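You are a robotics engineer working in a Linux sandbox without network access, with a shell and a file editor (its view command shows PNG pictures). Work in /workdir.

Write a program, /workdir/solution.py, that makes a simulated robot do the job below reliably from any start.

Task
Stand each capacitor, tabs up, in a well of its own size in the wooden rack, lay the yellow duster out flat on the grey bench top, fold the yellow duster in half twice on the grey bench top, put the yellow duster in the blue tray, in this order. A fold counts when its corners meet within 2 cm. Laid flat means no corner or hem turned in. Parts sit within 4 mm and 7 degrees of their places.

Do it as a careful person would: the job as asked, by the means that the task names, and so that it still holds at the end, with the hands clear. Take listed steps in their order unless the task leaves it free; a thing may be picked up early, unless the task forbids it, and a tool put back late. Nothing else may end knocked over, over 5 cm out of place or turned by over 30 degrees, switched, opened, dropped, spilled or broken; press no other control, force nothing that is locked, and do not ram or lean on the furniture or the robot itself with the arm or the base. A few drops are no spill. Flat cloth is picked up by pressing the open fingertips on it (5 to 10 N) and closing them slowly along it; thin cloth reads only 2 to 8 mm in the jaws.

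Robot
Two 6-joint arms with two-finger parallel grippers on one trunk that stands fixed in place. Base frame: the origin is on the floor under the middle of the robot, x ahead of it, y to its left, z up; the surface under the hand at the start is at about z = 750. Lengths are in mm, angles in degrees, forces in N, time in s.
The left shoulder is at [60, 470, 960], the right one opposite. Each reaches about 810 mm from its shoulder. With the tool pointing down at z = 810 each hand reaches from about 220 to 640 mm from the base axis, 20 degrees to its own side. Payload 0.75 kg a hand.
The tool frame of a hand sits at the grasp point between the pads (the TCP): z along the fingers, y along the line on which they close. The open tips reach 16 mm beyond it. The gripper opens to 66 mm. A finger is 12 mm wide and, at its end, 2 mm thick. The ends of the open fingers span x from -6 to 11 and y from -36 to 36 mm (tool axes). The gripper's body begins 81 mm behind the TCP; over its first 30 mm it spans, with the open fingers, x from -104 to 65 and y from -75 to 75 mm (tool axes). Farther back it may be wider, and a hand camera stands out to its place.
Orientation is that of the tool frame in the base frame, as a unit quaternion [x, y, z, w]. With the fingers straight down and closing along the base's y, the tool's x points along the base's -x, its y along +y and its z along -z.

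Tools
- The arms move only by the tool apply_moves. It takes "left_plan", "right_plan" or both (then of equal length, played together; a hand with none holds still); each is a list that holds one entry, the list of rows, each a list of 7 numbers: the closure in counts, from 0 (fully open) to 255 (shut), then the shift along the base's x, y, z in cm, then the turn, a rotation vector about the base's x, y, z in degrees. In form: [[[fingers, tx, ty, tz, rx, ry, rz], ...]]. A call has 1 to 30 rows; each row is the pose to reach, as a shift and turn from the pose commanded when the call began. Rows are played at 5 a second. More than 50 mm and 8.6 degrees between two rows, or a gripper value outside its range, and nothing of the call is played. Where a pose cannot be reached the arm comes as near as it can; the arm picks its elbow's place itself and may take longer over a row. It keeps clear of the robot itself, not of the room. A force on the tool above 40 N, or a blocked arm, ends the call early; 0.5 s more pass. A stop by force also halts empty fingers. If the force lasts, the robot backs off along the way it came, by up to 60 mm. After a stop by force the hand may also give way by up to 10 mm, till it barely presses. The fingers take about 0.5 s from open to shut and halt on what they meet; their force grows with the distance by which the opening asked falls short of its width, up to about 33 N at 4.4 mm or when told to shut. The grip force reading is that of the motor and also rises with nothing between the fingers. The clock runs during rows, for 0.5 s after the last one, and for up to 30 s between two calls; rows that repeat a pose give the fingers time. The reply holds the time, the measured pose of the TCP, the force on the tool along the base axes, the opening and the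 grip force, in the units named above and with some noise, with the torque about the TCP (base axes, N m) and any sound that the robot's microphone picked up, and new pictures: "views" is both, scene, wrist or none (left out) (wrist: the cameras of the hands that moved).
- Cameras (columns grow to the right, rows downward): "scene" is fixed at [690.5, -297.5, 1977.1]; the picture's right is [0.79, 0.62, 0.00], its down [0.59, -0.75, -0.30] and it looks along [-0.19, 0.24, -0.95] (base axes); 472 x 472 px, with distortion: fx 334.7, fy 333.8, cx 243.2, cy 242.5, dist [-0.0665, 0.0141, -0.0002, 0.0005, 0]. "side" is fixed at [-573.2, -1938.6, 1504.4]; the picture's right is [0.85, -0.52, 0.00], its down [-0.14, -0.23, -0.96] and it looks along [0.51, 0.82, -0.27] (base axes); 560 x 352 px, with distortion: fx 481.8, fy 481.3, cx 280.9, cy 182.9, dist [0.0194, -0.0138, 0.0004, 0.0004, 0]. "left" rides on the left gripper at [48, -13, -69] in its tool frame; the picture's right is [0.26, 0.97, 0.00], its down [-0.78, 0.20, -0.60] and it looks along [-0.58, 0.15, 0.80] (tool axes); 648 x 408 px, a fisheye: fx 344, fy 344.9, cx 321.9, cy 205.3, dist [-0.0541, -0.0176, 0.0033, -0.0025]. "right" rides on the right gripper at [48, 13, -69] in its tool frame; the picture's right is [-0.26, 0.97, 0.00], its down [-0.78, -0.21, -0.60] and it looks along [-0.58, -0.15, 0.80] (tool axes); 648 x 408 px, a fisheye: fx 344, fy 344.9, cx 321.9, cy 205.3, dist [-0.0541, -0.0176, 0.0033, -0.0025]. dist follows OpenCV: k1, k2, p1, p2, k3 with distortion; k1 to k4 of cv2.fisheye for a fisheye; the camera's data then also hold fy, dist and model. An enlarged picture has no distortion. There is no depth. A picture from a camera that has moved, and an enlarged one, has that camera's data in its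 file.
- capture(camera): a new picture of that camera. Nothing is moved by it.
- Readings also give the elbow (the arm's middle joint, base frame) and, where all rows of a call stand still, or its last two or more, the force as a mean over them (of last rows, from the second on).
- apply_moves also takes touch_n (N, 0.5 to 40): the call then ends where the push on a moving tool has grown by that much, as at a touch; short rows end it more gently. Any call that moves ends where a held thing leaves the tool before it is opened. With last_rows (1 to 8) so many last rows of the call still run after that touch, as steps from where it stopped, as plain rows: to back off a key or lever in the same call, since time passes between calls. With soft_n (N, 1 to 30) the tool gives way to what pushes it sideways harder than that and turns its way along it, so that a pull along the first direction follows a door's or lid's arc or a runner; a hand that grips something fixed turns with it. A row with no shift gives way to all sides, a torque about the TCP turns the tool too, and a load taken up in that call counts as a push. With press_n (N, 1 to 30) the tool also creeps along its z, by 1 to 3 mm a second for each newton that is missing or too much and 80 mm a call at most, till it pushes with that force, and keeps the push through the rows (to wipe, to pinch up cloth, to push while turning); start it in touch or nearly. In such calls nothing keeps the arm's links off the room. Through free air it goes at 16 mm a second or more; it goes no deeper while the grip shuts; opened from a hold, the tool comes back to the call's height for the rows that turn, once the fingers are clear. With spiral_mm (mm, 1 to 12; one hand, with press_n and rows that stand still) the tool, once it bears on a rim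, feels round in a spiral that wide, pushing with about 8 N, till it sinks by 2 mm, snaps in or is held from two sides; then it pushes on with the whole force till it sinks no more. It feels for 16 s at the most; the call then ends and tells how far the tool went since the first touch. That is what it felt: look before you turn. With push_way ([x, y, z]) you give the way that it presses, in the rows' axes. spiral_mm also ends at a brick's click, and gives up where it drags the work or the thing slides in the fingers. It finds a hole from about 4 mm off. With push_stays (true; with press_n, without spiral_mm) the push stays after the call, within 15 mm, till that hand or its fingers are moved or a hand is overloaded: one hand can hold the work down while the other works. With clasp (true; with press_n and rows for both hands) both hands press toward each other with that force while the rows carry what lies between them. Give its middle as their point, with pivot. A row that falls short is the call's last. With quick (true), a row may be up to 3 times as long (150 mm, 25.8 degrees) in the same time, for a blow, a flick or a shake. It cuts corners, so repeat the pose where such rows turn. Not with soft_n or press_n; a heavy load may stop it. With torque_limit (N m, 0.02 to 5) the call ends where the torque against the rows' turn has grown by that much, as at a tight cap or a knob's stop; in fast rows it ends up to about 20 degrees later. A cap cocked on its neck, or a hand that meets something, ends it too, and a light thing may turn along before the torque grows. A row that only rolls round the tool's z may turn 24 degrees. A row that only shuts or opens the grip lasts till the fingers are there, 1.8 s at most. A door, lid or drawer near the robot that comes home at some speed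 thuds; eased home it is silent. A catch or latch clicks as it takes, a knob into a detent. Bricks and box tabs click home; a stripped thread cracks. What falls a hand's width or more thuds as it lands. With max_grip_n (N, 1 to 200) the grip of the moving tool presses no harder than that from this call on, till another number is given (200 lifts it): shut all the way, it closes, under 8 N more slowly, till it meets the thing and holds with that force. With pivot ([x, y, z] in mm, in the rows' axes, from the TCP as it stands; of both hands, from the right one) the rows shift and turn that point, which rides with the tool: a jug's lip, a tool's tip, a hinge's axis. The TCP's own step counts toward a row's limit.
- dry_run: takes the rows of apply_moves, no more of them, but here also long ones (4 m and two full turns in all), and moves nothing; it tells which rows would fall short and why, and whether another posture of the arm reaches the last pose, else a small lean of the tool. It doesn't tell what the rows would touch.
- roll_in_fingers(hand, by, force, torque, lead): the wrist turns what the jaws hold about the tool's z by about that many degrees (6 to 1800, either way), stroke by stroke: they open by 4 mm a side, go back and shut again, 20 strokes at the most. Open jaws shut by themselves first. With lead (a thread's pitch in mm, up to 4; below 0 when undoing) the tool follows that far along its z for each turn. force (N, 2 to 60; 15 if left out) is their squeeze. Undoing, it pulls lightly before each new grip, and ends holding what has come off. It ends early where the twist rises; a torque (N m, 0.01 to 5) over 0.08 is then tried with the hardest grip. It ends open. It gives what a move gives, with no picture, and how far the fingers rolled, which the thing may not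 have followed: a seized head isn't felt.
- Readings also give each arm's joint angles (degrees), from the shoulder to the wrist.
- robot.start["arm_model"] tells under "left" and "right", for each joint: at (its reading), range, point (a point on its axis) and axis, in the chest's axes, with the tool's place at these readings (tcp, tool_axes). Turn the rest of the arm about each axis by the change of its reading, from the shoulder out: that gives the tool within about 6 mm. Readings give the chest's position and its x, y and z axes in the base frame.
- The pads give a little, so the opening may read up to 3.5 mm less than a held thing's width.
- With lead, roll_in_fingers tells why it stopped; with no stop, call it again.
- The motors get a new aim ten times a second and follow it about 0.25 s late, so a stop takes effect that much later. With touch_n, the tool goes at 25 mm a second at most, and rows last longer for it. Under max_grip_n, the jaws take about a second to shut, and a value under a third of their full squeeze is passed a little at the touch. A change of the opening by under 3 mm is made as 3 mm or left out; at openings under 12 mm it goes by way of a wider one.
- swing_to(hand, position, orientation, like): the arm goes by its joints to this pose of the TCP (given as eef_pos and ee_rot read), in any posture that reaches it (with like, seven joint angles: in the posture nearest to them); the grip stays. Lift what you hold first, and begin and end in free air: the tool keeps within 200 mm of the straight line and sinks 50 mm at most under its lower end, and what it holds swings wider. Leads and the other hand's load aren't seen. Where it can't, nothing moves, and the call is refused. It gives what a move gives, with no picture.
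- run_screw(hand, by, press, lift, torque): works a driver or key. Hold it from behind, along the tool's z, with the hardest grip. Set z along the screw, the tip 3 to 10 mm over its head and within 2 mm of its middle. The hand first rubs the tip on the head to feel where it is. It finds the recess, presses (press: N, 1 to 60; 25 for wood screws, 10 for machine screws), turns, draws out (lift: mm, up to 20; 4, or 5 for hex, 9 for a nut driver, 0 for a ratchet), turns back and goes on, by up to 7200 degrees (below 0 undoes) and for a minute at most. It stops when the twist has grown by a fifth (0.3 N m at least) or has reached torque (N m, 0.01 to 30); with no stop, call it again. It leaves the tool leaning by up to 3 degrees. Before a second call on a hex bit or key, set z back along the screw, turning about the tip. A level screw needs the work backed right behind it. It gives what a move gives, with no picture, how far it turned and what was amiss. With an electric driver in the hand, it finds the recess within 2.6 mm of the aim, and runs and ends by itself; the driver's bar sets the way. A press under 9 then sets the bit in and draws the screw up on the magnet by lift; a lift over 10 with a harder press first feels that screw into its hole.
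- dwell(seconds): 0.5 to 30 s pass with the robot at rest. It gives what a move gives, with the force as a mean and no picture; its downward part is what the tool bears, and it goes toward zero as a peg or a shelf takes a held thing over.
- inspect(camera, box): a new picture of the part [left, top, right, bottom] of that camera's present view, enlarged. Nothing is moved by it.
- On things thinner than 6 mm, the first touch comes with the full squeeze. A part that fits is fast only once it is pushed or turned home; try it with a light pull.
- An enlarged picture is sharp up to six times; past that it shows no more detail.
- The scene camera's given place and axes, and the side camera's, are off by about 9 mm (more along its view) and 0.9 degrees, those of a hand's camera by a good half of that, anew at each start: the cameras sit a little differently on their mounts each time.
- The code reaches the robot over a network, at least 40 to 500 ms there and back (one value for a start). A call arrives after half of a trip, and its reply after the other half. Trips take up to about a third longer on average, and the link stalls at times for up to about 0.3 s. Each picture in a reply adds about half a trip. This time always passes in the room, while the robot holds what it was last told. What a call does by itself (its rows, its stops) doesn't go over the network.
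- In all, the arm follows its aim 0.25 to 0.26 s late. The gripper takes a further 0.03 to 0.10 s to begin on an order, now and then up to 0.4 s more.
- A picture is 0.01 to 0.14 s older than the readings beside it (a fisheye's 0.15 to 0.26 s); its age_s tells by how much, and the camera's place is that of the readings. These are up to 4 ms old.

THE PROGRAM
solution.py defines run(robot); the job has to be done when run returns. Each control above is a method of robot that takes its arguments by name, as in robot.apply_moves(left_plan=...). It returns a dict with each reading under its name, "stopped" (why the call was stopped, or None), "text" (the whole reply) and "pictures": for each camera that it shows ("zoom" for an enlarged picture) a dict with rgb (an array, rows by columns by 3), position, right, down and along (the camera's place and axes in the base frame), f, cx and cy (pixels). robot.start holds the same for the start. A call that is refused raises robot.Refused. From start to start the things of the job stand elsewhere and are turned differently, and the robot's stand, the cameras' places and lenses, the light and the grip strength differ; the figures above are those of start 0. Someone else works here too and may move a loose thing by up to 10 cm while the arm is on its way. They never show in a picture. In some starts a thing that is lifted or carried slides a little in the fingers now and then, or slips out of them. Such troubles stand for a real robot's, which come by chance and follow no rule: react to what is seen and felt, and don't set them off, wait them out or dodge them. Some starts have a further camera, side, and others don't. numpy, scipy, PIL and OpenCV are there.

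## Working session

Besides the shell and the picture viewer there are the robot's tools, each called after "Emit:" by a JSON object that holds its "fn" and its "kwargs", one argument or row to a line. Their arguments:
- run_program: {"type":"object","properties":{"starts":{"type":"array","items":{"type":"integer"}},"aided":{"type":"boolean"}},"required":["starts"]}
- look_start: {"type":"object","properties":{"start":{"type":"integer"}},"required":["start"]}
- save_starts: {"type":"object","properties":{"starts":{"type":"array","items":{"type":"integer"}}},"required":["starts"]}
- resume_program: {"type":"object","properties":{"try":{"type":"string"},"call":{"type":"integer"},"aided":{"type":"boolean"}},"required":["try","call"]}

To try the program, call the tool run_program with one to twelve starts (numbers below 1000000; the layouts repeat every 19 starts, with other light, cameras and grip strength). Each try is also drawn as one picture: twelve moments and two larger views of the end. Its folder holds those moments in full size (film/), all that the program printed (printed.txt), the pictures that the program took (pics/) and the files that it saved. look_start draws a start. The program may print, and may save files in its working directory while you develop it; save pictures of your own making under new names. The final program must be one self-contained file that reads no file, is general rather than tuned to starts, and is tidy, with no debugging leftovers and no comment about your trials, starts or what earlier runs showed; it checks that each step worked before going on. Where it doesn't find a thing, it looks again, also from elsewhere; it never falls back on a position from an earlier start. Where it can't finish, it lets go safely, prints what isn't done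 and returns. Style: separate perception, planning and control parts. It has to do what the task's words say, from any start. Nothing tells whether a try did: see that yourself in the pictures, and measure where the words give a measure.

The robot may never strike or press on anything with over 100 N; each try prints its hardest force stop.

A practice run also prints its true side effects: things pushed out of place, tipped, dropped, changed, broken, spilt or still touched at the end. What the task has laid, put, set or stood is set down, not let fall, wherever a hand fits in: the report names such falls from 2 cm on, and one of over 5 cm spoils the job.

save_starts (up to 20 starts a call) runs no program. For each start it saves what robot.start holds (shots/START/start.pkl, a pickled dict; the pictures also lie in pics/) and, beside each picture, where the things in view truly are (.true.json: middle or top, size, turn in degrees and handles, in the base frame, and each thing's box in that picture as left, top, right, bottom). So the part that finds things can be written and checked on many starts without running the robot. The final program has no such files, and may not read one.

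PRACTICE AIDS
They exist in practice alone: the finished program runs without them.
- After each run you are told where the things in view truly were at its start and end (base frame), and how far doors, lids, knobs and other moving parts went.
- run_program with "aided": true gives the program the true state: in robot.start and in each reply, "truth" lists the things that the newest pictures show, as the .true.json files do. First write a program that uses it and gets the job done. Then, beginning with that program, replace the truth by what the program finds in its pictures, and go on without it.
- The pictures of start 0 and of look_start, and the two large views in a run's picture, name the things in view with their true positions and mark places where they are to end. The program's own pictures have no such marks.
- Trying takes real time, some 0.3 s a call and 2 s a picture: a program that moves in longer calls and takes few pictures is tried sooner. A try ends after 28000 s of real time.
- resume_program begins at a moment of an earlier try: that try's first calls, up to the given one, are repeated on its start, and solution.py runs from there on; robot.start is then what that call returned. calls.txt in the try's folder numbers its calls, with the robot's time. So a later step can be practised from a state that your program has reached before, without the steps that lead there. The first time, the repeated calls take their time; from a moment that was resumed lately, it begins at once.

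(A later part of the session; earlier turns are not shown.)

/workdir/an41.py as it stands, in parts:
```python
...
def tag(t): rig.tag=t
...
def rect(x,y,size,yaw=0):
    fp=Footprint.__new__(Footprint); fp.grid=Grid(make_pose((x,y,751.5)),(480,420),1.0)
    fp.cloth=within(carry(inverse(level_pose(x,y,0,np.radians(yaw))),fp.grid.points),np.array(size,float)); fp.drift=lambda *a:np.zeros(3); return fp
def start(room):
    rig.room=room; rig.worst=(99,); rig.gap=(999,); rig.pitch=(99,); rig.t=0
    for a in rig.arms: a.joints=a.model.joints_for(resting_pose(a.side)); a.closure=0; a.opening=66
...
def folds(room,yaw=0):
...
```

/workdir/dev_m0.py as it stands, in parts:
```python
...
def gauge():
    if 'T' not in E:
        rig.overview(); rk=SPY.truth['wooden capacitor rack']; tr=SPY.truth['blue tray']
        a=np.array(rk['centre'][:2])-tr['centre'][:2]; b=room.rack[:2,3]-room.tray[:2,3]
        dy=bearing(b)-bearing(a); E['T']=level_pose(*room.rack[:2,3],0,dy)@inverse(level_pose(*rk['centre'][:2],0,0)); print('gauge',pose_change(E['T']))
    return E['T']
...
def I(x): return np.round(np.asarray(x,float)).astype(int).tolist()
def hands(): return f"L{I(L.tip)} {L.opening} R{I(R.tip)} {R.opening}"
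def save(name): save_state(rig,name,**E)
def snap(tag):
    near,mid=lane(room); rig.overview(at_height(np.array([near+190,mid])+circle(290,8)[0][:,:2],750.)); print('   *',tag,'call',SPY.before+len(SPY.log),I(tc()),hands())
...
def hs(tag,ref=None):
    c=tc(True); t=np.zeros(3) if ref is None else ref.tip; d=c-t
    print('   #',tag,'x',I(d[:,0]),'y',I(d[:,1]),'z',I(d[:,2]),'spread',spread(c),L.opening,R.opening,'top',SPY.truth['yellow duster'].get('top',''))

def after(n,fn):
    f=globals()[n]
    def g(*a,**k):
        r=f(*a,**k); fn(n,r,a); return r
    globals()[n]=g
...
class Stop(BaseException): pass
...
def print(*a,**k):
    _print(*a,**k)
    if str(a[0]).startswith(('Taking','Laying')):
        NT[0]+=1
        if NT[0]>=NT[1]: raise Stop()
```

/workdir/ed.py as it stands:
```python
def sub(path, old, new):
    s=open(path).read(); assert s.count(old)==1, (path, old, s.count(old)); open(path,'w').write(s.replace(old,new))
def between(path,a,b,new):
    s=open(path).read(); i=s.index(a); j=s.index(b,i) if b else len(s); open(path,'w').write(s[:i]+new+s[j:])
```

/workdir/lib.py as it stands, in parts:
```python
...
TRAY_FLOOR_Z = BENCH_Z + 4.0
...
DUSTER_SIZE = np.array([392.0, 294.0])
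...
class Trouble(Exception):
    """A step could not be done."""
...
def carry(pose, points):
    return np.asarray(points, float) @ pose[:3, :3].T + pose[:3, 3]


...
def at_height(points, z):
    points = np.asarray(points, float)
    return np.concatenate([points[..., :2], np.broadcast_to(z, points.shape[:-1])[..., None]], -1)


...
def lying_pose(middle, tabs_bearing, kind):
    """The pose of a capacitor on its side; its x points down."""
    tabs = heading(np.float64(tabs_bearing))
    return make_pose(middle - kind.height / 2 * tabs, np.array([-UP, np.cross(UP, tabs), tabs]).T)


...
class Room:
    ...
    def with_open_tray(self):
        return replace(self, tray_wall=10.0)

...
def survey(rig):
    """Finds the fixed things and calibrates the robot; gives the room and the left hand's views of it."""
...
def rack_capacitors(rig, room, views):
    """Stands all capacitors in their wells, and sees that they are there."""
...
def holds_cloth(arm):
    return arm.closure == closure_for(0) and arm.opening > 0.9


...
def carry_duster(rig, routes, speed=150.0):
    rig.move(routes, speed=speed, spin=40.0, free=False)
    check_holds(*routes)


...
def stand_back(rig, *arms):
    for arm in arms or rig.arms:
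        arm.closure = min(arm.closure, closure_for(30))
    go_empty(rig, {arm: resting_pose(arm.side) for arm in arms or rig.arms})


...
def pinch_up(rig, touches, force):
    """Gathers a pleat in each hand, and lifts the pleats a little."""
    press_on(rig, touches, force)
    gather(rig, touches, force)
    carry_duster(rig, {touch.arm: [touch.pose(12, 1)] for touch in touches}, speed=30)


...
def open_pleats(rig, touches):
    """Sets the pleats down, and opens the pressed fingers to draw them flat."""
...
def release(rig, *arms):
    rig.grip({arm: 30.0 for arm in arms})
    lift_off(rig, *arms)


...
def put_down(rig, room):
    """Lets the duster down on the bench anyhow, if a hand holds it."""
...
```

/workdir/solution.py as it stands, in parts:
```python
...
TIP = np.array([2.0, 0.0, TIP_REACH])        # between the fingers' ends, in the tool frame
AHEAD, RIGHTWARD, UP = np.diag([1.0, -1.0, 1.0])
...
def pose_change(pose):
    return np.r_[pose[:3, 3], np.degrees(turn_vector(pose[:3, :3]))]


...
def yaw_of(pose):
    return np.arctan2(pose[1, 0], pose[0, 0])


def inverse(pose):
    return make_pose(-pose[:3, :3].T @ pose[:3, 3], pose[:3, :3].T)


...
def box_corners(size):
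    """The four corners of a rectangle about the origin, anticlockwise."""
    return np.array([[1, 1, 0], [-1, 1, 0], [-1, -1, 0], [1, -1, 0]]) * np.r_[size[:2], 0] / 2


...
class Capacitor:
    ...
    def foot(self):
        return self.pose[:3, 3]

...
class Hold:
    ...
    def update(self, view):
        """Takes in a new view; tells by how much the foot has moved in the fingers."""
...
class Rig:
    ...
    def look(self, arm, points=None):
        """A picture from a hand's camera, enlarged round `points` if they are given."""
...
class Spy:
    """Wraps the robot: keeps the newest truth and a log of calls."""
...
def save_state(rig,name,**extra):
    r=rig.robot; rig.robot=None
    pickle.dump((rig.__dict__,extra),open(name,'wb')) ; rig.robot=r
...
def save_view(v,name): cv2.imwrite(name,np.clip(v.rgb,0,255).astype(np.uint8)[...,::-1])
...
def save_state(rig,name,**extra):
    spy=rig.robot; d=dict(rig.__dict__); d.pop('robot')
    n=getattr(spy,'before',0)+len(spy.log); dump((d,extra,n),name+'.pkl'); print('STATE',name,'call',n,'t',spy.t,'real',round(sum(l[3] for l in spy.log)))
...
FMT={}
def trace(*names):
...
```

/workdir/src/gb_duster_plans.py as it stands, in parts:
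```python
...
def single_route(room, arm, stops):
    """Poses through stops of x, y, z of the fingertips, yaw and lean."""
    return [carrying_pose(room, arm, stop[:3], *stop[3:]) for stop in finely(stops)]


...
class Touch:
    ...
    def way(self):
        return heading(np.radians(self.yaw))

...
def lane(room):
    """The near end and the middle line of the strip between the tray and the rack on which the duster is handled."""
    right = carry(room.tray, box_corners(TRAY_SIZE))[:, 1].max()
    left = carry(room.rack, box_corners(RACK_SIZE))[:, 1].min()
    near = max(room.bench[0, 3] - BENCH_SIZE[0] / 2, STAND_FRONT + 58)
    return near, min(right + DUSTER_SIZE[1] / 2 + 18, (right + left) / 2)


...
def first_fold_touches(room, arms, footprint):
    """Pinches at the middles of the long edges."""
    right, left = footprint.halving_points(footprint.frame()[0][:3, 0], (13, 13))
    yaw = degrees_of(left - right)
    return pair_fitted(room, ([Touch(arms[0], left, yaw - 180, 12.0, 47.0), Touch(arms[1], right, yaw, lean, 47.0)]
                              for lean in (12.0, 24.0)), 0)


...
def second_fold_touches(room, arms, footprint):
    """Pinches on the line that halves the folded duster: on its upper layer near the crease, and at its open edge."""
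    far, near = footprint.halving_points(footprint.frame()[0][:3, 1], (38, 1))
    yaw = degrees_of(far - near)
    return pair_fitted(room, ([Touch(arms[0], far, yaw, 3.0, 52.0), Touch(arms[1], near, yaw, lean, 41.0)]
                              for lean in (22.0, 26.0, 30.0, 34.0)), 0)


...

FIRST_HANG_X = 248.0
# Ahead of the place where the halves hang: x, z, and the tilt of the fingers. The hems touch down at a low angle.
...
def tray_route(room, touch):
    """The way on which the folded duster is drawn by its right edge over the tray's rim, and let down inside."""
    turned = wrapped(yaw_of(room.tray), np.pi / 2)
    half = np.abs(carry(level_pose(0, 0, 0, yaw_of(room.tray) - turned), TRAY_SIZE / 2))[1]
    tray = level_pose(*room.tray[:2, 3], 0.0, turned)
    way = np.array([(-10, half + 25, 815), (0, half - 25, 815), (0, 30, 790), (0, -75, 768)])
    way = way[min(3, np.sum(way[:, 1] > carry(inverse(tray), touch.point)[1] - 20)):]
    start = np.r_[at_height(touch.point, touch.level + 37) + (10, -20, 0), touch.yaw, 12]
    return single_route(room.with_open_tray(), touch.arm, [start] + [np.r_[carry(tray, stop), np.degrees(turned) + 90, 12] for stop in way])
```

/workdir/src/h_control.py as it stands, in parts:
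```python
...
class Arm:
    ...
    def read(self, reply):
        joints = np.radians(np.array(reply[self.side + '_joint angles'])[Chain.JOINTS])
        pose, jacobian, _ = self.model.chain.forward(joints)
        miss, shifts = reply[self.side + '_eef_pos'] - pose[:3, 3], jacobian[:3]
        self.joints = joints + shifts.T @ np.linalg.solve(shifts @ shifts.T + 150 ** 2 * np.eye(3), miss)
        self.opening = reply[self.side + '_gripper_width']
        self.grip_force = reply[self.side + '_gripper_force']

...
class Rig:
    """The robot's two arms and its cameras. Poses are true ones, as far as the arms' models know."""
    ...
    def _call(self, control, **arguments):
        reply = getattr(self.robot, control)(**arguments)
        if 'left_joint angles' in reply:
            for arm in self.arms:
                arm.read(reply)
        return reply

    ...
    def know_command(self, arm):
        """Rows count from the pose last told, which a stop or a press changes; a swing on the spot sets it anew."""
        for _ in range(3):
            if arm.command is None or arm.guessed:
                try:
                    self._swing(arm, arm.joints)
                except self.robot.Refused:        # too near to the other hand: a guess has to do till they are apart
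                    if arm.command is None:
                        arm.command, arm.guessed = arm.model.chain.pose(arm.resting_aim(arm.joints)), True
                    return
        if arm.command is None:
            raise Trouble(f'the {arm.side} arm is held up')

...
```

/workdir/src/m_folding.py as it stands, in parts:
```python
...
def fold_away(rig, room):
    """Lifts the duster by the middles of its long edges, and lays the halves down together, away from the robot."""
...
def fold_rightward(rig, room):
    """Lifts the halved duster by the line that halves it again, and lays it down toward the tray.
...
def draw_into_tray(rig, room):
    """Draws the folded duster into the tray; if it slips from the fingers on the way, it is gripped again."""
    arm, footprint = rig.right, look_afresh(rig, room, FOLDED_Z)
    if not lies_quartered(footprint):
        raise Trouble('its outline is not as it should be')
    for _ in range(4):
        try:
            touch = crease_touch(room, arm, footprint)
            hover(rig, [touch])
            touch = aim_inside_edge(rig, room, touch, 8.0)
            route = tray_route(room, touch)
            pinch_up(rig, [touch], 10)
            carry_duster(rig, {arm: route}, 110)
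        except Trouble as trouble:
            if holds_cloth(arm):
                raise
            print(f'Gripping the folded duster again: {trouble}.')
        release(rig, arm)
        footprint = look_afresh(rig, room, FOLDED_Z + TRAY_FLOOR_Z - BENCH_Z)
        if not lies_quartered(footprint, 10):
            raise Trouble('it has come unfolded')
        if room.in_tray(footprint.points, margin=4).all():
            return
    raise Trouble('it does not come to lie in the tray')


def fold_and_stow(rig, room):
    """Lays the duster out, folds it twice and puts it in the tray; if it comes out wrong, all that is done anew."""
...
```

```bash
cd /workdir && cat dev_common.py dev_m0.py dev_m1.py dev_m10.py build.py an41.py lg.sh
```

```text
import pickle, time, os
np.set_printoptions(precision=2,suppress=True,linewidth=200,sign=' ')
class Spy:
    """Wraps the robot: keeps the newest truth and a log of calls."""
    def __init__(s,robot): s.r=robot; s.start=robot.start; s.Refused=robot.Refused; s.truth={}; s.before=0; s.log=[]; s.last=robot.start; s.t=0; s.note(robot.start)
    def note(s,r):
        for t in r.get('truth') or []:
            if 'capacitor' in t['name'] and 'rack' not in t['name']: continue
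            s.truth[t['name']]=t
        if r.get('truth'): s.all=r['truth']
        s.t=r.get('t',s.t)
    def __getattr__(s,name):
        f=getattr(s.r,name)
        def g(**kw):
            t=time.time(); r=f(**kw); s.note(r); s.last=r
            s.log.append((name,{k:v for k,v in kw.items()},{k:v for k,v in r.items() if k not in('pictures',)},time.time()-t))
            return r
        return g
def save_state(rig,name,**extra):
    r=rig.robot; rig.robot=None
    pickle.dump((rig.__dict__,extra),open(name,'wb')) ; rig.robot=r
def P(p,yaw=0,lean=0,roll=0): return make_pose(p,tool_axes(yaw,lean,roll))
def save_view(v,name): cv2.imwrite(name,np.clip(v.rgb,0,255).astype(np.uint8)[...,::-1])
class _U(pickle.Unpickler):
    def find_class(s,m,n): return globals()[n] if n in globals() and not m.startswith(('numpy','builtins','copyreg','scipy')) else super().find_class(m,n)
class _P(pickle.Pickler):
    def reducer_override(s,o):
        if isinstance(o,type) and globals().get(o.__name__) is o and o.__module__==__name__: return (eval,('__import__("builtins").KLASS["%s"]'%o.__name__,))
        return NotImplemented
import builtins; builtins.KLASS=globals()
def dump(o,name): _P(open(name,'wb')).dump(o)
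def load(name): return pickle.load(open(name,'rb'))
def save_state(rig,name,**extra):
    spy=rig.robot; d=dict(rig.__dict__); d.pop('robot')
    n=getattr(spy,'before',0)+len(spy.log); dump((d,extra,n),name+'.pkl'); print('STATE',name,'call',n,'t',spy.t,'real',round(sum(l[3] for l in spy.log)))
def load_state(robot,name):
    d,extra,n=load(name); rig=Rig.__new__(Rig); rig.__dict__.update(d)
    if robot is not None: rig.robot=Spy(robot); rig.robot.before=n
    return rig,extra
_LOG=[None]
def print(*a,**k):
    if __name__ in('__main__','off') and not os.path.exists('solution.py') or os.getcwd()=='/workdir': return builtins.print(*a,**k)
    if _LOG[0] is None: _LOG[0]=open('log.txt','w')
    builtins.print(*a,**k,file=_LOG[0],flush=True)
FMT={}
def trace(*names):
    for n in names:
        def mk(f,n):
            def g(*a,**k):
                try: r=f(*a,**k)
                except Trouble as e:
                    print(' ',n,'TROUBLE',e,'call',SPY.before+len(SPY.log),'t',SPY.t); raise
                print(' ',n,'call',SPY.before+len(SPY.log),'t',SPY.t,FMT.get(n,lambda r,a:'')(r,a)); return r
            return g
        globals()[n]=mk(globals()[n],n)
def begin(robot,path):
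    global SPY,rig,room,L,R,E
    rig,E=load_state(robot,'/workdir/runs/'+path+'.pkl'); SPY=rig.robot; room=E['room']; L,R=rig.arms
    for a in rig.arms: a.guessed=getattr(a,'guessed',False)
    return rig
def gauge():
    if 'T' not in E:
        rig.overview(); rk=SPY.truth['wooden capacitor rack']; tr=SPY.truth['blue tray']
        a=np.array(rk['centre'][:2])-tr['centre'][:2]; b=room.rack[:2,3]-room.tray[:2,3]
        dy=bearing(b)-bearing(a); E['T']=level_pose(*room.rack[:2,3],0,dy)@inverse(level_pose(*rk['centre'][:2],0,0)); print('gauge',pose_change(E['T']))
    return E['T']
def tc(new=False):
    if new: SPY.capture(camera='scene')
    return carry(E['T'],np.array(SPY.truth['yellow duster']['own_corners']))
def I(x): return np.round(np.asarray(x,float)).astype(int).tolist()
def hands(): return f"L{I(L.tip)} {L.opening} R{I(R.tip)} {R.opening}"
def save(name): save_state(rig,name,**E)
def snap(tag):
    near,mid=lane(room); rig.overview(at_height(np.array([near+190,mid])+circle(290,8)[0][:,:2],750.)); print('   *',tag,'call',SPY.before+len(SPY.log),I(tc()),hands())
def tstr(t): return None if t is None else f"{t.arm.side} {I(t.point[:2])} yaw {t.yaw:.0f} lean {t.lean:.0f}"
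FMT.update(look_at_duster=lambda r,a:f"area {r.area/1e3:.1f} frame {I(r.frame()[1])} "+' '.join(f"{I(c.point[:2])}/{c.likeness:.2f}/{c.blunt:.0f}" for c in r.corners())+f" truth {I(tc())} spread {spread(tc())}",
  first_touch=lambda r,a:tstr(r),apex_touch=lambda r,a:tstr(r),far_corner_touches=lambda r,a:r and [tstr(t) for t in r],
  lowest_grips=lambda r,a:[(I(p),y) for p,y in r],lowest_tip=lambda r,a:f"{I(r)} truth {I(tc()[tc()[:,2].argmin()])}",
  first_fold_touches=lambda r,a:[tstr(t) for t in r],second_fold_touches=lambda r,a:[tstr(t) for t in r],crease_touch=lambda r,a:tstr(r),aim_inside_edge=lambda r,a:(tstr(a[2]),tstr(r)),lies_flat=lambda r,a:r,lies_halved=lambda r,a:r,lies_quartered=lambda r,a:r,
  aim=lambda r,a:(r,[tstr(t) for t in a[1]]),follow_furniture=lambda r,a:(I(a[1].tray[:2,3]),I(a[1].rack[:2,3])))
for n in 'pinch_up hang_up take_lowest_corner hold_level raise_edge lay_away put_down open_pleats drag'.split(): FMT[n]=lambda r,a:hands()
_drift=Footprint.drift
def drift(s,*a):
    k=cv2.minMaxLoc; got=[]
    def m(c): got.append(k(c)[0]); return k(c)
    cv2.minMaxLoc=m
    try: r=_drift(s,*a)
    finally: cv2.minMaxLoc=k
    print('    drift',r,'cost %.3f'%got[0]); return r
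Footprint.drift=drift
trace(*[n for n in FMT if n in globals()])

def spread(c): return round(max(np.linalg.norm(a-b) for a in c for b in c))
def hs(tag,ref=None):
    c=tc(True); t=np.zeros(3) if ref is None else ref.tip; d=c-t
    print('   #',tag,'x',I(d[:,0]),'y',I(d[:,1]),'z',I(d[:,2]),'spread',spread(c),L.opening,R.opening,'top',SPY.truth['yellow duster'].get('top',''))

def after(n,fn):
    f=globals()[n]
    def g(*a,**k):
        r=f(*a,**k); fn(n,r,a); return r
    globals()[n]=g
NSAVE=[0]
def keep(n,r,a): NSAVE[0]+=1; save(f'{NSAVE[0]:02d}_{n}')
for n in ('lay_out_flat','fold_away','fold_rightward','take_by_short_edge'): after(n,keep)

class Stop(BaseException): pass
_print=print; NT=[0,2]
def print(*a,**k):
    _print(*a,**k)
    if str(a[0]).startswith(('Taking','Laying')):
        NT[0]+=1
        if NT[0]>=NT[1]: raise Stop()
def run(robot):
    begin(robot,'012_start13/racked'); gauge()
    for n in ('hold_level','raise_edge'): after(n,lambda n,r,a:snap(n))
    try: fold_and_stow(rig,room)
    except (Trouble,Stop) as e: print('GAVE UP',e)
    hs('END')
def zoom(a,tag=''):
    v=rig.look(a,carry(a.pose,TIP)+30*box_corners(np.array([2.,2]))+5*UP+(-8,0,0)); save_view(v,f'z{SPY.before+len(SPY.log):04d}_{tag}.png')
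C0=[None]
def moved(tag):
    c=C0[0]; print('  ',tag,hands(),'moved',I((tc(True)-c)[:,:2]))
_press=Rig.press
def press(s,*a):
    r=_press(s,*a); print('      press',a[1],hands(),r['stopped']); return r
Rig.press=press
after('carry_duster',lambda n,r,a:hs(n))
after('press_on',lambda n,r,a:a[1][0].arm is R and zoom(R,n)); after('pinch_up',lambda n,r,a:(zoom(R,n),moved(n)))
def run(robot):
    begin(robot,'098_start13/folded2'); gauge()
    try:
        C0[0]=tc(True); hs('START'); draw_into_tray(rig,room); hs('END')
    except Trouble as t: print('TROUBLE',t)
import glob,sys
s=''.join(open(f).read() for f in sorted(glob.glob('/workdir/src/*.py')))
open('/workdir/lib.py','w').write(s)
if len(sys.argv)>1:
    if sys.argv[1]=='lib': sys.exit()
    s+='\n'+open('/workdir/dev_common.py').read()+''.join('\n'+open(f).read() for f in sys.argv[1:])
open('/workdir/solution.py','w').write(s.rstrip()+'\n')
# dry run of the cloth plans with a fake robot that follows perfectly
from off import *
import lib
rig,E=load_state(None,'runs/012_start13/racked.pkl'); L,R=rig.arms
rooms=load('rooms.pkl')
class Fake(Rig):
    def know_command(s,a): pass
    def move(s,routes,speed=160,spin=36,free=True):
        arms=list(routes); timed=timed_rows([[a.pose]+list(routes[a]) for a in arms],speed,spin)
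        tr=[a.joints_along(p) for a,p in zip(arms,timed)]
        s.t+=len(timed[0])*.2+.9
        for k in range(len(timed[0])):
            for a,t in zip(arms,tr): a.joints=t[k]
            for a in arms:
                c=s.room.clearance(a.pose,a.opening if a.closure<250 else 5)
                if c<s.worst[0]: s.worst=(round(c),s.tag,a.side,a.tip.round())
                pit=np.degrees(a.joints[4])
                if pit<s.pitch[0]: s.pitch=(round(pit),s.tag,a.side)
            g=hands_gap(L.pose,R.pose)
            if g<s.gap[0]: s.gap=(round(g),s.tag)
            if s.show and k%s.show==0: print('    ',s.tag,*[(a.tip.round(),a.pose[:3,2].round(2)) for a in s.arms],round(g))
    def press(s,routes,f,openings=None):
        for a in routes:
            a.joints=a.joints_along(routes[a])[-1]
            if openings is not None: o=np.max(openings[-1]); a.closure=closure_for(o); a.opening=max(2,o)
        s.t+=2; return {'stopped':None}
    def grip(s,o,rows=1):
        for a in o: a.closure=closure_for(o[a]); a.opening=max(2,o[a])
rig.__class__=Fake; rig.show=0
def tag(t): rig.tag=t
def fake_view(rig,a):
    class V: position=(a.pose@a.model.seat)[:3,3]
    return V,None
lib.hand_view=fake_view
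def rect(x,y,size,yaw=0):
    fp=Footprint.__new__(Footprint); fp.grid=Grid(make_pose((x,y,751.5)),(480,420),1.0)
    fp.cloth=within(carry(inverse(level_pose(x,y,0,np.radians(yaw))),fp.grid.points),np.array(size,float)); fp.drift=lambda *a:np.zeros(3); return fp
def start(room):
    rig.room=room; rig.worst=(99,); rig.gap=(999,); rig.pitch=(99,); rig.t=0
    for a in rig.arms: a.joints=a.model.joints_for(resting_pose(a.side)); a.closure=0; a.opening=66
def ts(t): return (t.arm.side[0],t.point[:2].round(),round(t.yaw),round(t.lean))
def dry(room,holder,keep=True,apex='near',PICK=1):
    start(room); near,mid=lane(room); dx=room.bench[0,3]-600
    tag('first'); t=any_touch(room,[holder],np.array([389+dx,125 if holder is L else 0,751.5]),40.)
    hover(rig,[t]); pinch_up(rig,[t],7); tag('hang'); hang_up(rig,room,holder); tag('low')
    class Sil:
        def __init__(s,v,h,top): s.origin=v.position; s.left=np.cross(UP,unit(at_height(top-s.origin,0))); s.p=top+(20,10,-462)
        def tips(s,n): return unit(s.p-s.origin)[None]
        def section(s,p): return np.array([-1,1])*(20+PICK*s.left[1]*30)
    lib.Silhouette=Sil
    take_lowest_corner(rig,room,holder); print('   yaw',round(degrees_of(rig.other(holder).pose[:3,2])),end=' '); tag('diag')
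    class FP:
        follows=lambda *a:0; drift=lambda *a:np.zeros(3)
        def corners(s):
            k=holder if apex=='near' else rig.other(holder); p=at_height(k.tip+(195,-k.sign*125,0),751.5); a=unit(at_height(k.tip-p,0))
            return [Corner(p,np.array([a,square_to(a,np.array([0,-k.sign,0.]))]),1,0)]
    lib.look_at_duster=lambda *a:FP()
    t,fp=lay_from_diagonal(rig,room,holder,holder if keep else None)
    tag('apex'); release(rig,t.arm)
    if not keep: release(rig,rig.other(t.arm)); stand_back(rig,rig.other(t.arm))
    aim(rig,[t],fp); pinch_up(rig,[t],7)
    if keep:
        lib.look_afresh=lambda *a:(stand_back(rig),rect(near+200,mid,DUSTER_SIZE))[1]
        tag('raise'); raise_edge(rig,room); tag('lay'); lay_away(rig,room); tag('back'); stand_back(rig)
    else: tag('down'); put_down(rig,room)
    return ts(t),rig.worst,rig.gap,rig.pitch,round(rig.t)
def folds(room,yaw=0):
    start(room); near,mid=lane(room); out=[]
    def see(fp): lib.look_afresh=lambda *a:(stand_back(rig),fp)[1]; return fp
    lib.lies_flat=lambda fp:True; lib.hem_ahead=lambda *a:-2.
    fp=see(rect(near+208,mid,DUSTER_SIZE,yaw)); out+=map(ts,first_fold_touches(room,rig.arms,fp))
    tag('f1'); fold_away(rig,room)
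    fp=see(rect(372,mid,(198,298),yaw)); out+=map(ts,second_fold_touches(room,rig.arms,fp))
    tag('f2'); fold_rightward(rig,room)
    fps=[rect(372,mid+35,(200,150),yaw),rect(*room.tray[:2,3]+(0,90),(200,150),yaw),rect(*room.tray[:2,3]+(0,90),(200,150),yaw),rect(*room.tray[:2,3],(200,150),yaw)]
    lib.look_afresh=lambda *a:(stand_back(rig),fps.pop(0))[1]
    tag('tray'); rig.room=room.with_open_tray(); draw_into_tray(rig,room)
    return out,rig.worst,rig.gap,rig.pitch,round(rig.t)
if __name__=='__main__':
  if 'f' in sys.argv:
    for s in range(19):
        try: print(s,*folds(rooms[s]))
        except Trouble as e: print(s,'TROUBLE',rig.tag,e)
  else:
   for s,args in [(s,(L,)) for s in (13,1,11,15)]+[(s,a) for s in (1,11) for a in ((R,),(L,False,'far',-1),(L,False),(R,True,'near',-1))]:
    try: print(s,args[0].side,args[1:],*dry(rooms[s],*args))
    except Trouble as e: print(s,args[0].side,args[1:],'TROUBLE',rig.tag,e)
#!/bin/bash
# lg.sh run : compact log
date; cut -c1-${2:-210} runs/$1/log.txt | sed 's/ gf [0-9.]* F \[[^]]*\]//g; s/ stopped None//; s/  */ /g'
```

```bash
cd /workdir && cat > e1.py <<'EOF'
from ed import *
sub('src/gb_duster_plans.py','''    """The way on which the folded duster is drawn by its right edge over the tray's rim, and let down inside."""''',
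 '''    """The way on which the folded duster is drawn by its right edge over the tray's rim, and the touch that sets it down."""''')
sub('src/gb_duster_plans.py','''(0, 30, 790), (0, -75, 768)])''','''(0, 30, 790), (0, -60, 772)])''')
sub('src/gb_duster_plans.py','''    start = np.r_[at_height(touch.point, touch.level + 37) + (10, -20, 0), touch.yaw, 12]
    return single_route(room.with_open_tray(), touch.arm, [start] + [np.r_[carry(tray, stop), np.degrees(turned) + 90, 12] for stop in way])''',
'''    end = replace(touch, point=carry(tray, way[-1]), yaw=np.degrees(turned) + 90, lean=12.0, level=TRAY_FLOOR_Z + 4)
    stops = [np.r_[at_height(touch.point, touch.level + 37) + (10, -20, 0), touch.yaw, 12]]
    return single_route(room.with_open_tray(), touch.arm, stops + [np.r_[carry(tray, stop), end.yaw, end.lean] for stop in way]), end''')
sub('src/gb_duster_plans.py','FIRST_HANG_X = 248.0','FIRST_HANG_X = 258.0')
sub('src/m_folding.py','''            route = tray_route(room, touch)
            pinch_up(rig, [touch], 10)
            carry_duster(rig, {arm: route}, 110)
        except Trouble as trouble:
            if holds_cloth(arm):
                raise
            print(f'Gripping the folded duster again: {trouble}.')
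        release(rig, arm)
''','''            route, end = tray_route(room, touch)
            pinch_up(rig, [touch], 10)
            carry_duster(rig, {arm: route}, 110)
            open_pleats(rig, [end])
        except Trouble as trouble:
            if holds_cloth(arm):
                raise
            print(f'Gripping the folded duster again: {trouble}.')
            release(rig, arm)
''')
sub('src/h_control.py','''        reply = getattr(self.robot, control)(**arguments)
''','''        try:
            reply = getattr(self.robot, control)(**arguments)
        except self.robot.Refused as refusal:
            raise Trouble(f'{control} was refused: {refusal}') from refusal
''')
sub('src/h_control.py','''                except self.robot.Refused:        # too near''','''                except Trouble:                   # too near''')
EOF
python3 e1.py
cat > src/z_run.py <<'EOF'


# ======================================================================================================
# The whole job
# ======================================================================================================

def let_go_safely(rig, room):
    """Sets down what the hands hold, and takes them clear."""
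    try:
        put_down(rig, room)
        stand_back(rig)
    except Trouble as trouble:
        print(f'The hands stay where they are: {trouble}.')


def run(robot):
    rig, room = Rig(robot), None
    undone = ['standing the capacitors in their wells', 'laying out, folding and stowing the duster']
    try:
        room, views = survey(rig)
        rack_capacitors(rig, room, views)
        del undone[0]
        fold_and_stow(rig, room)
        print('The job is done.')
    except Trouble as trouble:
        print(f'Stopping: {trouble}. Not done: {"; ".join(undone)}.')
        if room is not None:
            let_go_safely(rig, room)
EOF
python3 - <<'EOF'
import re
s=open('/workdir/an41.py').read()
a=s.index('def folds'); b=s.index("if __name__")
s=s[:a]+'''def folds(room,yaw=0):
    start(room); near,mid=lane(room); out=[]
    def see(fp): lib.look_afresh=lambda *a:(stand_back(rig),fp)[1]; return fp
    lib.lies_flat=lambda fp:True; rig.look=lambda a:None; lib.edge_near=lambda v,p,w:p-3*w
    fp=see(rect(near+208,mid,DUSTER_SIZE,yaw)); out+=map(ts,first_fold_touches(room,rig.arms,fp))
    tag('f1'); fold_away(rig,room); out.append(rig.worst); rig.worst=(99,)
    fp=see(rect(FIRST_HANG_X+124,mid,(198,298),yaw)); out+=map(ts,second_fold_touches(room,rig.arms,fp))
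    tag('f2'); fold_rightward(rig,room); out.append(rig.worst); rig.worst=(99,)
    fps=[rect(FIRST_HANG_X+124,mid+35,(200,150),yaw),rect(*room.tray[:2,3]+(0,90),(200,150),yaw),rect(*room.tray[:2,3],(200,150),yaw)]
    lib.look_afresh=lambda *a:(stand_back(rig),fps.pop(0))[1]
    tag('tray'); rig.room=room.with_open_tray(); draw_into_tray(rig,room)
    return out,rig.worst,rig.gap,rig.pitch,round(rig.t)
'''+s[b:]
open('/workdir/an41.py','w').write(s)
EOF
python3 build.py lib && time python3 an41.py f 2>&1 | sed 's/array//g; s/np.float64//g; s/  */ /g' | cut -c1-330
```

```text
0 [('l', ([ 468., 163.]), -90, 6), ('r', ([ 468., -103.]), 90, 12), (5, 'f1', 'left', ([ 464., 159., 802.])), ('l', ([ 442., 30.]), 0, 3), ('r', ([ 285., 30.]), 0, 19), (8, 'f2', 'right', ([293., -0., 768.]))] (30, 'tray', 'right', ([ 450., -310., 772.])) (12, 'f2') (22, 'f2', 'right') 133
1 [('l', ([ 468., 163.]), -90, -21), ('r', ([ 468., -103.]), 90, 12), (5, 'f1', 'left', ([ 468., 168., 756.])), ('l', ([ 442., 30.]), 0, 3), ('r', ([ 285., 30.]), 0, 19), (8, 'f2', 'right', ([293., -0., 768.]))] (30, 'tray', 'right', ([ 450., -310., 772.])) (12, 'f2') (22, 'f2', 'right') 134
2 [('l', ([ 444., 163.]), -90, 12), ('r', ([ 444., -103.]), 90, 12), (15, 'f1', 'right', ([444., -98., 756.])), ('l', ([ 442., 30.]), 0, 3), ('r', ([ 285., 30.]), 0, 19), (4, 'f2', 'right', ([293., -0., 768.]))] (30, 'tray', 'right', ([ 400., -310., 772.])) (12, 'f2') (22, 'f2', 'right') 133
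3 [('l', ([ 468., 163.]), -90, 12), ('r', ([ 468., -103.]), 90, 12), (15, 'f1', 'right', ([468., -98., 756.])), ('l', ([ 442., 30.]), 0, 3), ('r', ([ 285., 30.]), 0, 19), (8, 'f2', 'right', ([293., -0., 768.]))] (30, 'tray', 'right', ([ 450., -310., 772.])) (12, 'f2') (22, 'f2', 'right') 133
4 [('l', ([ 468., 163.]), -90, 12), ('r', ([ 468., -103.]), 90, 12), (15, 'f1', 'right', ([468., -98., 756.])), ('l', ([ 442., 30.]), 0, 3), ('r', ([ 285., 30.]), 0, 19), (8, 'f2', 'right', ([293., -0., 768.]))] (30, 'tray', 'right', ([ 450., -310., 772.])) (12, 'f2') (22, 'f2', 'right') 133
5 [('l', ([ 468., 158.]), -90, 12), ('r', ([ 468., -108.]), 90, 12), (10, 'f1', 'left', ([ 473., 153., 765.])), ('l', ([ 442., 25.]), 0, 6), ('r', ([ 285., 25.]), 0, 19), (6, 'f2', 'right', ([293., -8., 774.]))] (30, 'tray', 'right', ([ 450., -310., 772.])) (13, 'f2') (23, 'f2', 'right') 133
6 [('l', ([ 468., 163.]), -90, 12), ('r', ([ 468., -103.]), 90, 12), (15, 'f1', 'right', ([468., -98., 756.])), ('l', ([ 442., 30.]), 0, 3), ('r', ([ 285., 30.]), 0, 19), (8, 'f2', 'right', ([293., -0., 768.]))] (30, 'tray', 'right', ([ 450., -310., 772.])) (12, 'f2') (22, 'f2', 'right') 133
7 [('l', ([ 468., 163.]), -90, 12), ('r', ([ 468., -103.]), 90, 12), (15, 'f1', 'right', ([468., -98., 756.])), ('l', ([ 442., 30.]), 0, 3), ('r', ([ 285., 30.]), 0, 19), (8, 'f2', 'right', ([293., -0., 768.]))] (30, 'tray', 'right', ([ 450., -310., 772.])) (12, 'f2') (22, 'f2', 'right') 133
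8 [('l', ([ 444., 163.]), -90, 12), ('r', ([ 444., -103.]), 90, 12), (5, 'f1', 'left', ([ 473., 158., 805.])), ('l', ([ 442., 30.]), 0, 3), ('r', ([ 285., 30.]), 0, 19), (4, 'f2', 'right', ([293., -0., 768.]))] (30, 'tray', 'right', ([ 400., -310., 772.])) (12, 'f2') (22, 'f2', 'right') 133
9 [('l', ([ 468., 163.]), -90, 12), ('r', ([ 468., -103.]), 90, 12), (15, 'f1', 'right', ([468., -98., 756.])), ('l', ([ 442., 30.]), 0, 3), ('r', ([ 285., 30.]), 0, 19), (8, 'f2', 'right', ([293., -0., 768.]))] (30, 'tray', 'right', ([ 450., -310., 772.])) (12, 'f2') (22, 'f2', 'right') 133
10 [('l', ([ 444., 163.]), -90, 12), ('r', ([ 444., -103.]), 90, 12), (15, 'f1', 'right', ([444., -98., 756.])), ('l', ([ 442., 30.]), 0, 3), ('r', ([ 285., 30.]), 0, 19), (4, 'f2', 'right', ([293., -0., 768.]))] (30, 'tray', 'right', ([ 400., -310., 772.])) (12, 'f2') (22, 'f2', 'right') 133
11 [('l', ([ 444., 163.]), -90, 12), ('r', ([ 444., -103.]), 90, 12), (15, 'f1', 'right', ([444., -98., 756.])), ('l', ([ 442., 30.]), 0, 3), ('r', ([ 285., 30.]), 0, 19), (4, 'f2', 'right', ([293., -0., 768.]))] (30, 'tray', 'right', ([ 400., -310., 772.])) (12, 'f2') (22, 'f2', 'right') 133
12 [('l', ([ 468., 163.]), -90, 12), ('r', ([ 468., -103.]), 90, 12), (5, 'f1', 'left', ([ 447., 158., 789.])), ('l', ([ 442., 30.]), 0, 3), ('r', ([ 285., 30.]), 0, 19), (8, 'f2', 'right', ([293., -0., 768.]))] (30, 'tray', 'right', ([ 450., -310., 772.])) (12, 'f2') (22, 'f2', 'right') 133
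13 [('l', ([ 468., 163.]), -90, 12), ('r', ([ 468., -103.]), 90, 12), (15, 'f1', 'right', ([468., -98., 756.])), ('l', ([ 442., 30.]), 0, 3), ('r', ([ 285., 30.]), 0, 19), (8, 'f2', 'right', ([293., -0., 768.]))] (30, 'tray', 'right', ([ 450., -310., 772.])) (12, 'f2') (22, 'f2', 'right') 133
14 [('l', ([ 468., 158.]), -90, 12), ('r', ([ 468., -108.]), 90, 12), (11, 'f1', 'right', ([ 468., -103., 756.])), ('l', ([ 442., 25.]), 0, 3), ('r', ([ 285., 25.]), 0, 19), (7, 'f2', 'right', ([293., -7., 774.]))] (30, 'tray', 'right', ([ 450., -310., 772.])) (12, 'f2') (24, 'f2', 'right') 133
15 [('l', ([ 468., 163.]), -90, 12), ('r', ([ 468., -103.]), 90, 12), (15, 'f1', 'right', ([468., -98., 756.])), ('l', ([ 442., 30.]), 0, 3), ('r', ([ 285., 30.]), 0, 19), (8, 'f2', 'right', ([293., -0., 768.]))] (30, 'tray', 'right', ([ 450., -310., 772.])) (12, 'f2') (22, 'f2', 'right') 133
16 [('l', ([ 444., 163.]), -90, 12), ('r', ([ 444., -103.]), 90, 12), (11, 'f1', 'left', ([ 473., 158., 765.])), ('l', ([ 442., 30.]), 0, 3), ('r', ([ 285., 30.]), 0, 19), (4, 'f2', 'right', ([293., -0., 768.]))] (30, 'tray', 'right', ([ 400., -310., 772.])) (12, 'f2') (22, 'f2', 'right') 133
17 [('l', ([ 444., 163.]), -90, 12), ('r', ([ 444., -103.]), 90, 12), (7, 'f1', 'left', ([ 473., 158., 765.])), ('l', ([ 442., 30.]), 0, 3), ('r', ([ 285., 30.]), 0, 19), (4, 'f2', 'right', ([293., -0., 768.]))] (30, 'tray', 'right', ([ 400., -310., 772.])) (12, 'f2') (22, 'f2', 'right') 133
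18 [('l', ([ 444., 163.]), -90, 12), ('r', ([ 444., -103.]), 90, 12), (15, 'f1', 'right', ([444., -98., 756.])), ('l', ([ 442., 30.]), 0, 3), ('r', ([ 285., 30.]), 0, 19), (4, 'f2', 'right', ([293., -0., 768.]))] (30, 'tray', 'right', ([ 400., -310., 772.])) (12, 'f2') (22, 'f2', 'right') 133
real	0m54.582s
user	1m3.196s
sys	0m0.367s
```

```bash
cd /workdir && cat dev_caps.py | head -60; cat dev_c1.py | head -60
```

```text
def _cc(r,a):
    rig,room,cap,hold=a[:4]
    return f'{cap.kind.name} slide {pose_change(inverse(hold.taken)@hold.pose)[[0,2,4]]} {r} rack {room.rack[:2,3]} {np.degrees(yaw_of(room.rack)):.1f} op {rig.left.opening}'
FMT.update({'carry_capacitor':_cc,'sight_standing':lambda r,a:f'{a[2].kind.name} {a[2].foot} -> {r}',
 'list_capacitors':lambda r,a:[(c.kind.name,*c.foot[:2].round().astype(int).tolist(),c.well) for c in a[0].capacitors],
 'photograph_rack':lambda r,a:(len(r[0]),len(r[1])),'calibrate':lambda r,a:(r[1][:2,3],r[2].astype(int),[round(float(np.abs(m.errors/m.SPREADS).max()),1) for m in a[1]]),
 'next_transfer':lambda r,a:r and (r[0].kind.name,)+tuple(map(float,r[1:]))})
trace('carry_capacitor','sight_standing','list_capacitors','next_transfer','stand_in_well','scout','rack_from_above','photograph_rack','calibrate')
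def run(robot):
    global SPY
    SPY=Spy(robot); rig=Rig(SPY)
    room,views=survey(rig)
    save_state(rig,'surveyed',room=room,views=views)
    try: rack_capacitors(rig,room,views)
    except Trouble as e: print('GAVE UP',e)
    rig.go(rig.left,resting_pose('left'))
    save_state(rig,'racked',room=room)
def run(robot):
    rig,E=load_state(robot,'/workdir/runs/008_start0/surveyed.pkl'); spy=rig.robot; room=E['room']
    off=np.array([5,7,0])
    R=rig.left
    c=np.array([569,37,763])+off
    g=c+(-18,3,0)
    rig.go(R,P((420,200,950),-40,15),P((490,70,880),-40,25)); rig.look(R)
    rig.go(R,P(at_height(g,800),-40,25)); rig.look(R)
    rig.grip({R:40})
    rig.go(R,P(at_height(g,766),-40,25),speed=60,free=False); rig.look(R)
    rig.grip({R:0},rows=6); print(R.opening,R.grip_force); rig.look(R)
    rig.go(R,P((480,40,900),-40,25)); print(R.opening,R.grip_force); rig.look(R); spy.capture(camera='side')
    rig.go(R,P((430,30,1230),-50,70)); print(R.opening,R.grip_force); rig.look(R); spy.inspect(camera='side',box=[200,80,460,340]); rig.overview()
    print(spy.truth['yellow duster'],R.position)
    save_state(rig,'hanging',room=room)
    print([(l[0][:3],l[2].get('t'),round(l[3],1)) for l in spy.log[-25:]])
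```

```bash
cd /workdir && cat > dev_n1.py <<'EOF'
def _cc(r,a):
    rig,room,cap,hold=a[:4]
    return f'{cap.kind.name} slide {pose_change(inverse(hold.taken)@hold.pose)[[0,2,4]]} {r} rack {room.rack[:2,3]} {np.degrees(yaw_of(room.rack)):.1f} op {rig.left.opening}'
F2={'carry_capacitor':_cc,'sight_standing':lambda r,a:f'{a[2].kind.name} {a[2].foot} -> {r}',
 'list_capacitors':lambda r,a:[(c.kind.name,*I(c.foot[:2]),c.well) for c in r],
 'photograph_rack':lambda r,a:(len(r[0]),len(r[1])),'calibrate':lambda r,a:(r[1][:2,3],r[2].astype(int)),
 'next_transfer':lambda r,a:r and (r[0].kind.name,)+tuple(map(float,r[1:])),'next_shift':lambda r,a:r and r[0].kind.name,
 'stand_in_well':lambda r,a:'','scout':lambda r,a:'','shift_capacitor':lambda r,a:''}
def safe(f):
    def g(*a):
        try: return f(*a)
        except Exception as e: return f'(fmt {e!r})'
    return g
FMT.update(F2); trace(*F2)
for n in FMT: FMT[n]=safe(FMT[n])
PH=['']
def zoom(a,tag=''):
    v=rig.look(a,carry(a.pose,TIP)+30*box_corners(np.array([2.,2]))+5*UP+(-8,0,0)); save_view(v,f'z{SPY.before+len(SPY.log):04d}_{tag}.png')
def phase(n):
    f=globals()[n]
    def g(*a,**k):
        PH[0]=n
        try: return f(*a,**k)
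        finally: PH[0]=''
    globals()[n]=g
for n in ('fold_away','fold_rightward','draw_into_tray'): phase(n)
after('gather',lambda n,r,a:PH[0] and print('      gathered',hands()))
after('pinch_up',lambda n,r,a:PH[0] in('fold_rightward',) and zoom(R,n))
after('press_on',lambda n,r,a:PH[0]=='fold_rightward' and a[1][0].arm is R and zoom(R,n))
after('carry_duster',lambda n,r,a:PH[0] and (a[2] if len(a)>2 else 0)>50 and hs(PH[0]))
for n in ('raise_edge',): after(n,lambda n,r,a:snap(n))
_lq=lies_quartered
def lies_quartered(fp,play=0.): return _lq(fp,play) or _lq(fp,30)
NT[:]=0,3
_print2=print
def print(*a,**k):
    _print2(*a,**k)
    if str(a[0]).startswith('Laying'): raise Stop()
def run(robot):
    global SPY,rig,room,L,R,E
    SPY=Spy(robot); rig=Rig(SPY); L,R=rig.arms
    try:
        room,views=survey(rig); E={'room':room}; gauge()
        save_state(rig,'surveyed',views=views,**E)
        rack_capacitors(rig,room,views); save('racked')
        fold_and_stow(rig,room); print('DONE')
    except (Trouble,Stop) as e: print('GAVE UP',e)
    hs('END'); save('end')
EOF
python3 build.py dev_m0.py dev_n1.py && python3 -c "
import ast;ast.parse(open('solution.py').read())" && python3 -m pyflakes solution.py 2>&1 | head; grep -n "def list_capacitors" -A22 src/*.py | head -50; grep -n "def next_transfer" -A18 src/g_planning.py
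```

```text
python3.13: No module named pyflakes
src/d_capacitors.py:138:def list_capacitors(room, pictures):
src/d_capacitors.py-139-    """The capacitors that these pictures show, two of each kind at most; those known to be in their wells need less proof."""
src/d_capacitors.py-140-    search = CapacitorSearch([(view, hidden | hidden_by_card(room.card, view)) for view, hidden in pictures])
src/d_capacitors.py-141-    bench = (level_pose(room.bench[0, 3] - 100, room.wall - 330, BENCH_Z, 0), (500, 660))
src/d_capacitors.py-142-    found = [(score, each) for score, each in search.standing(*bench) if room.open_bench(each.foot[None])[0]]
src/d_capacitors.py-143-    found += [(score - 0.05, each) for score, each in search.standing(room.rack, RACK_SIZE)]
src/d_capacitors.py-144-    for score, each in search.standing(lifted(room.rack, -WELL_DEPTH), RACK_SIZE + 30):
src/d_capacitors.py-145-        well = min(range(len(WELLS)), key=lambda well: flat_distance(each.foot, room.well_floor(well)))
src/d_capacitors.py-146-        play = WELLS[well][0].radius - each.kind.radius
src/d_capacitors.py-147-        if play == 0 and flat_distance(each.foot, room.well_floor(well)) < 5:
src/d_capacitors.py-148-            known = any(other.well == well for other in room.capacitors)
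src/d_capacitors.py-149-            found.append((score + (0.28 if known else 0.12), Capacitor(each.kind, make_pose(room.well_floor(well)), well)))
src/d_capacitors.py-150-        elif play > 0 and flat_distance(each.foot, room.well_floor(well)) < play + 3:
src/d_capacitors.py-151-            found.append((score, each))
src/d_capacitors.py-152-    capacitors = []
src/d_capacitors.py-153-
src/d_capacitors.py-154-    def lacking(kind):
src/d_capacitors.py-155-        return sum(each.kind == kind for each in capacitors) < 2
src/d_capacitors.py-156-
src/d_capacitors.py-157-    for score, each in sorted(found, key=lambda pair: (pair[1].well is None or pair[0] < 0.55, -pair[0])):
src/d_capacitors.py-158-        if score > 0.35 and lacking(each.kind) and all(
src/d_capacitors.py-159-                flat_distance(each.foot, other.foot) > each.kind.radius + other.kind.radius - 2 for other in capacitors):
src/d_capacitors.py-160-            capacitors.append(each)
220:def next_transfer(room, model):
221-    """The capacitor to take next, its well, and the lean and yaw of the grip; those near the rack go first."""
222-    best = None
223-    for capacitor in sorted(room.loose_capacitors(), key=lambda each: flat_distance(each.foot, room.rack[:3, 3])):
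224-        for well in room.free_wells(capacitor.kind):
225-            plan = plan_transfer(room, model, capacitor, well) if capacitor.upright else None
226-            if plan is not None:
227-                if best is None or plan[0] > best[0]:
228-                    best = (plan[0], capacitor, well, *plan[1:])
229-                break
230-        if best is not None and best[0] > 11:
231-            break
232-    return None if best is None else best[1:]
233-
234-
235-def free_spots(room, capacitor, near):
236-    """Places on the bench where a capacitor can stand with room round it, the nearest first."""
237-    front = room.bench[0, 3] - BENCH_SIZE[0] / 2
238-    spots = at_height(np.array(list(itertools.product(np.arange(front + 45, 560, 20), np.arange(280, room.wall - 90, 20)))), BENCH_Z)
```

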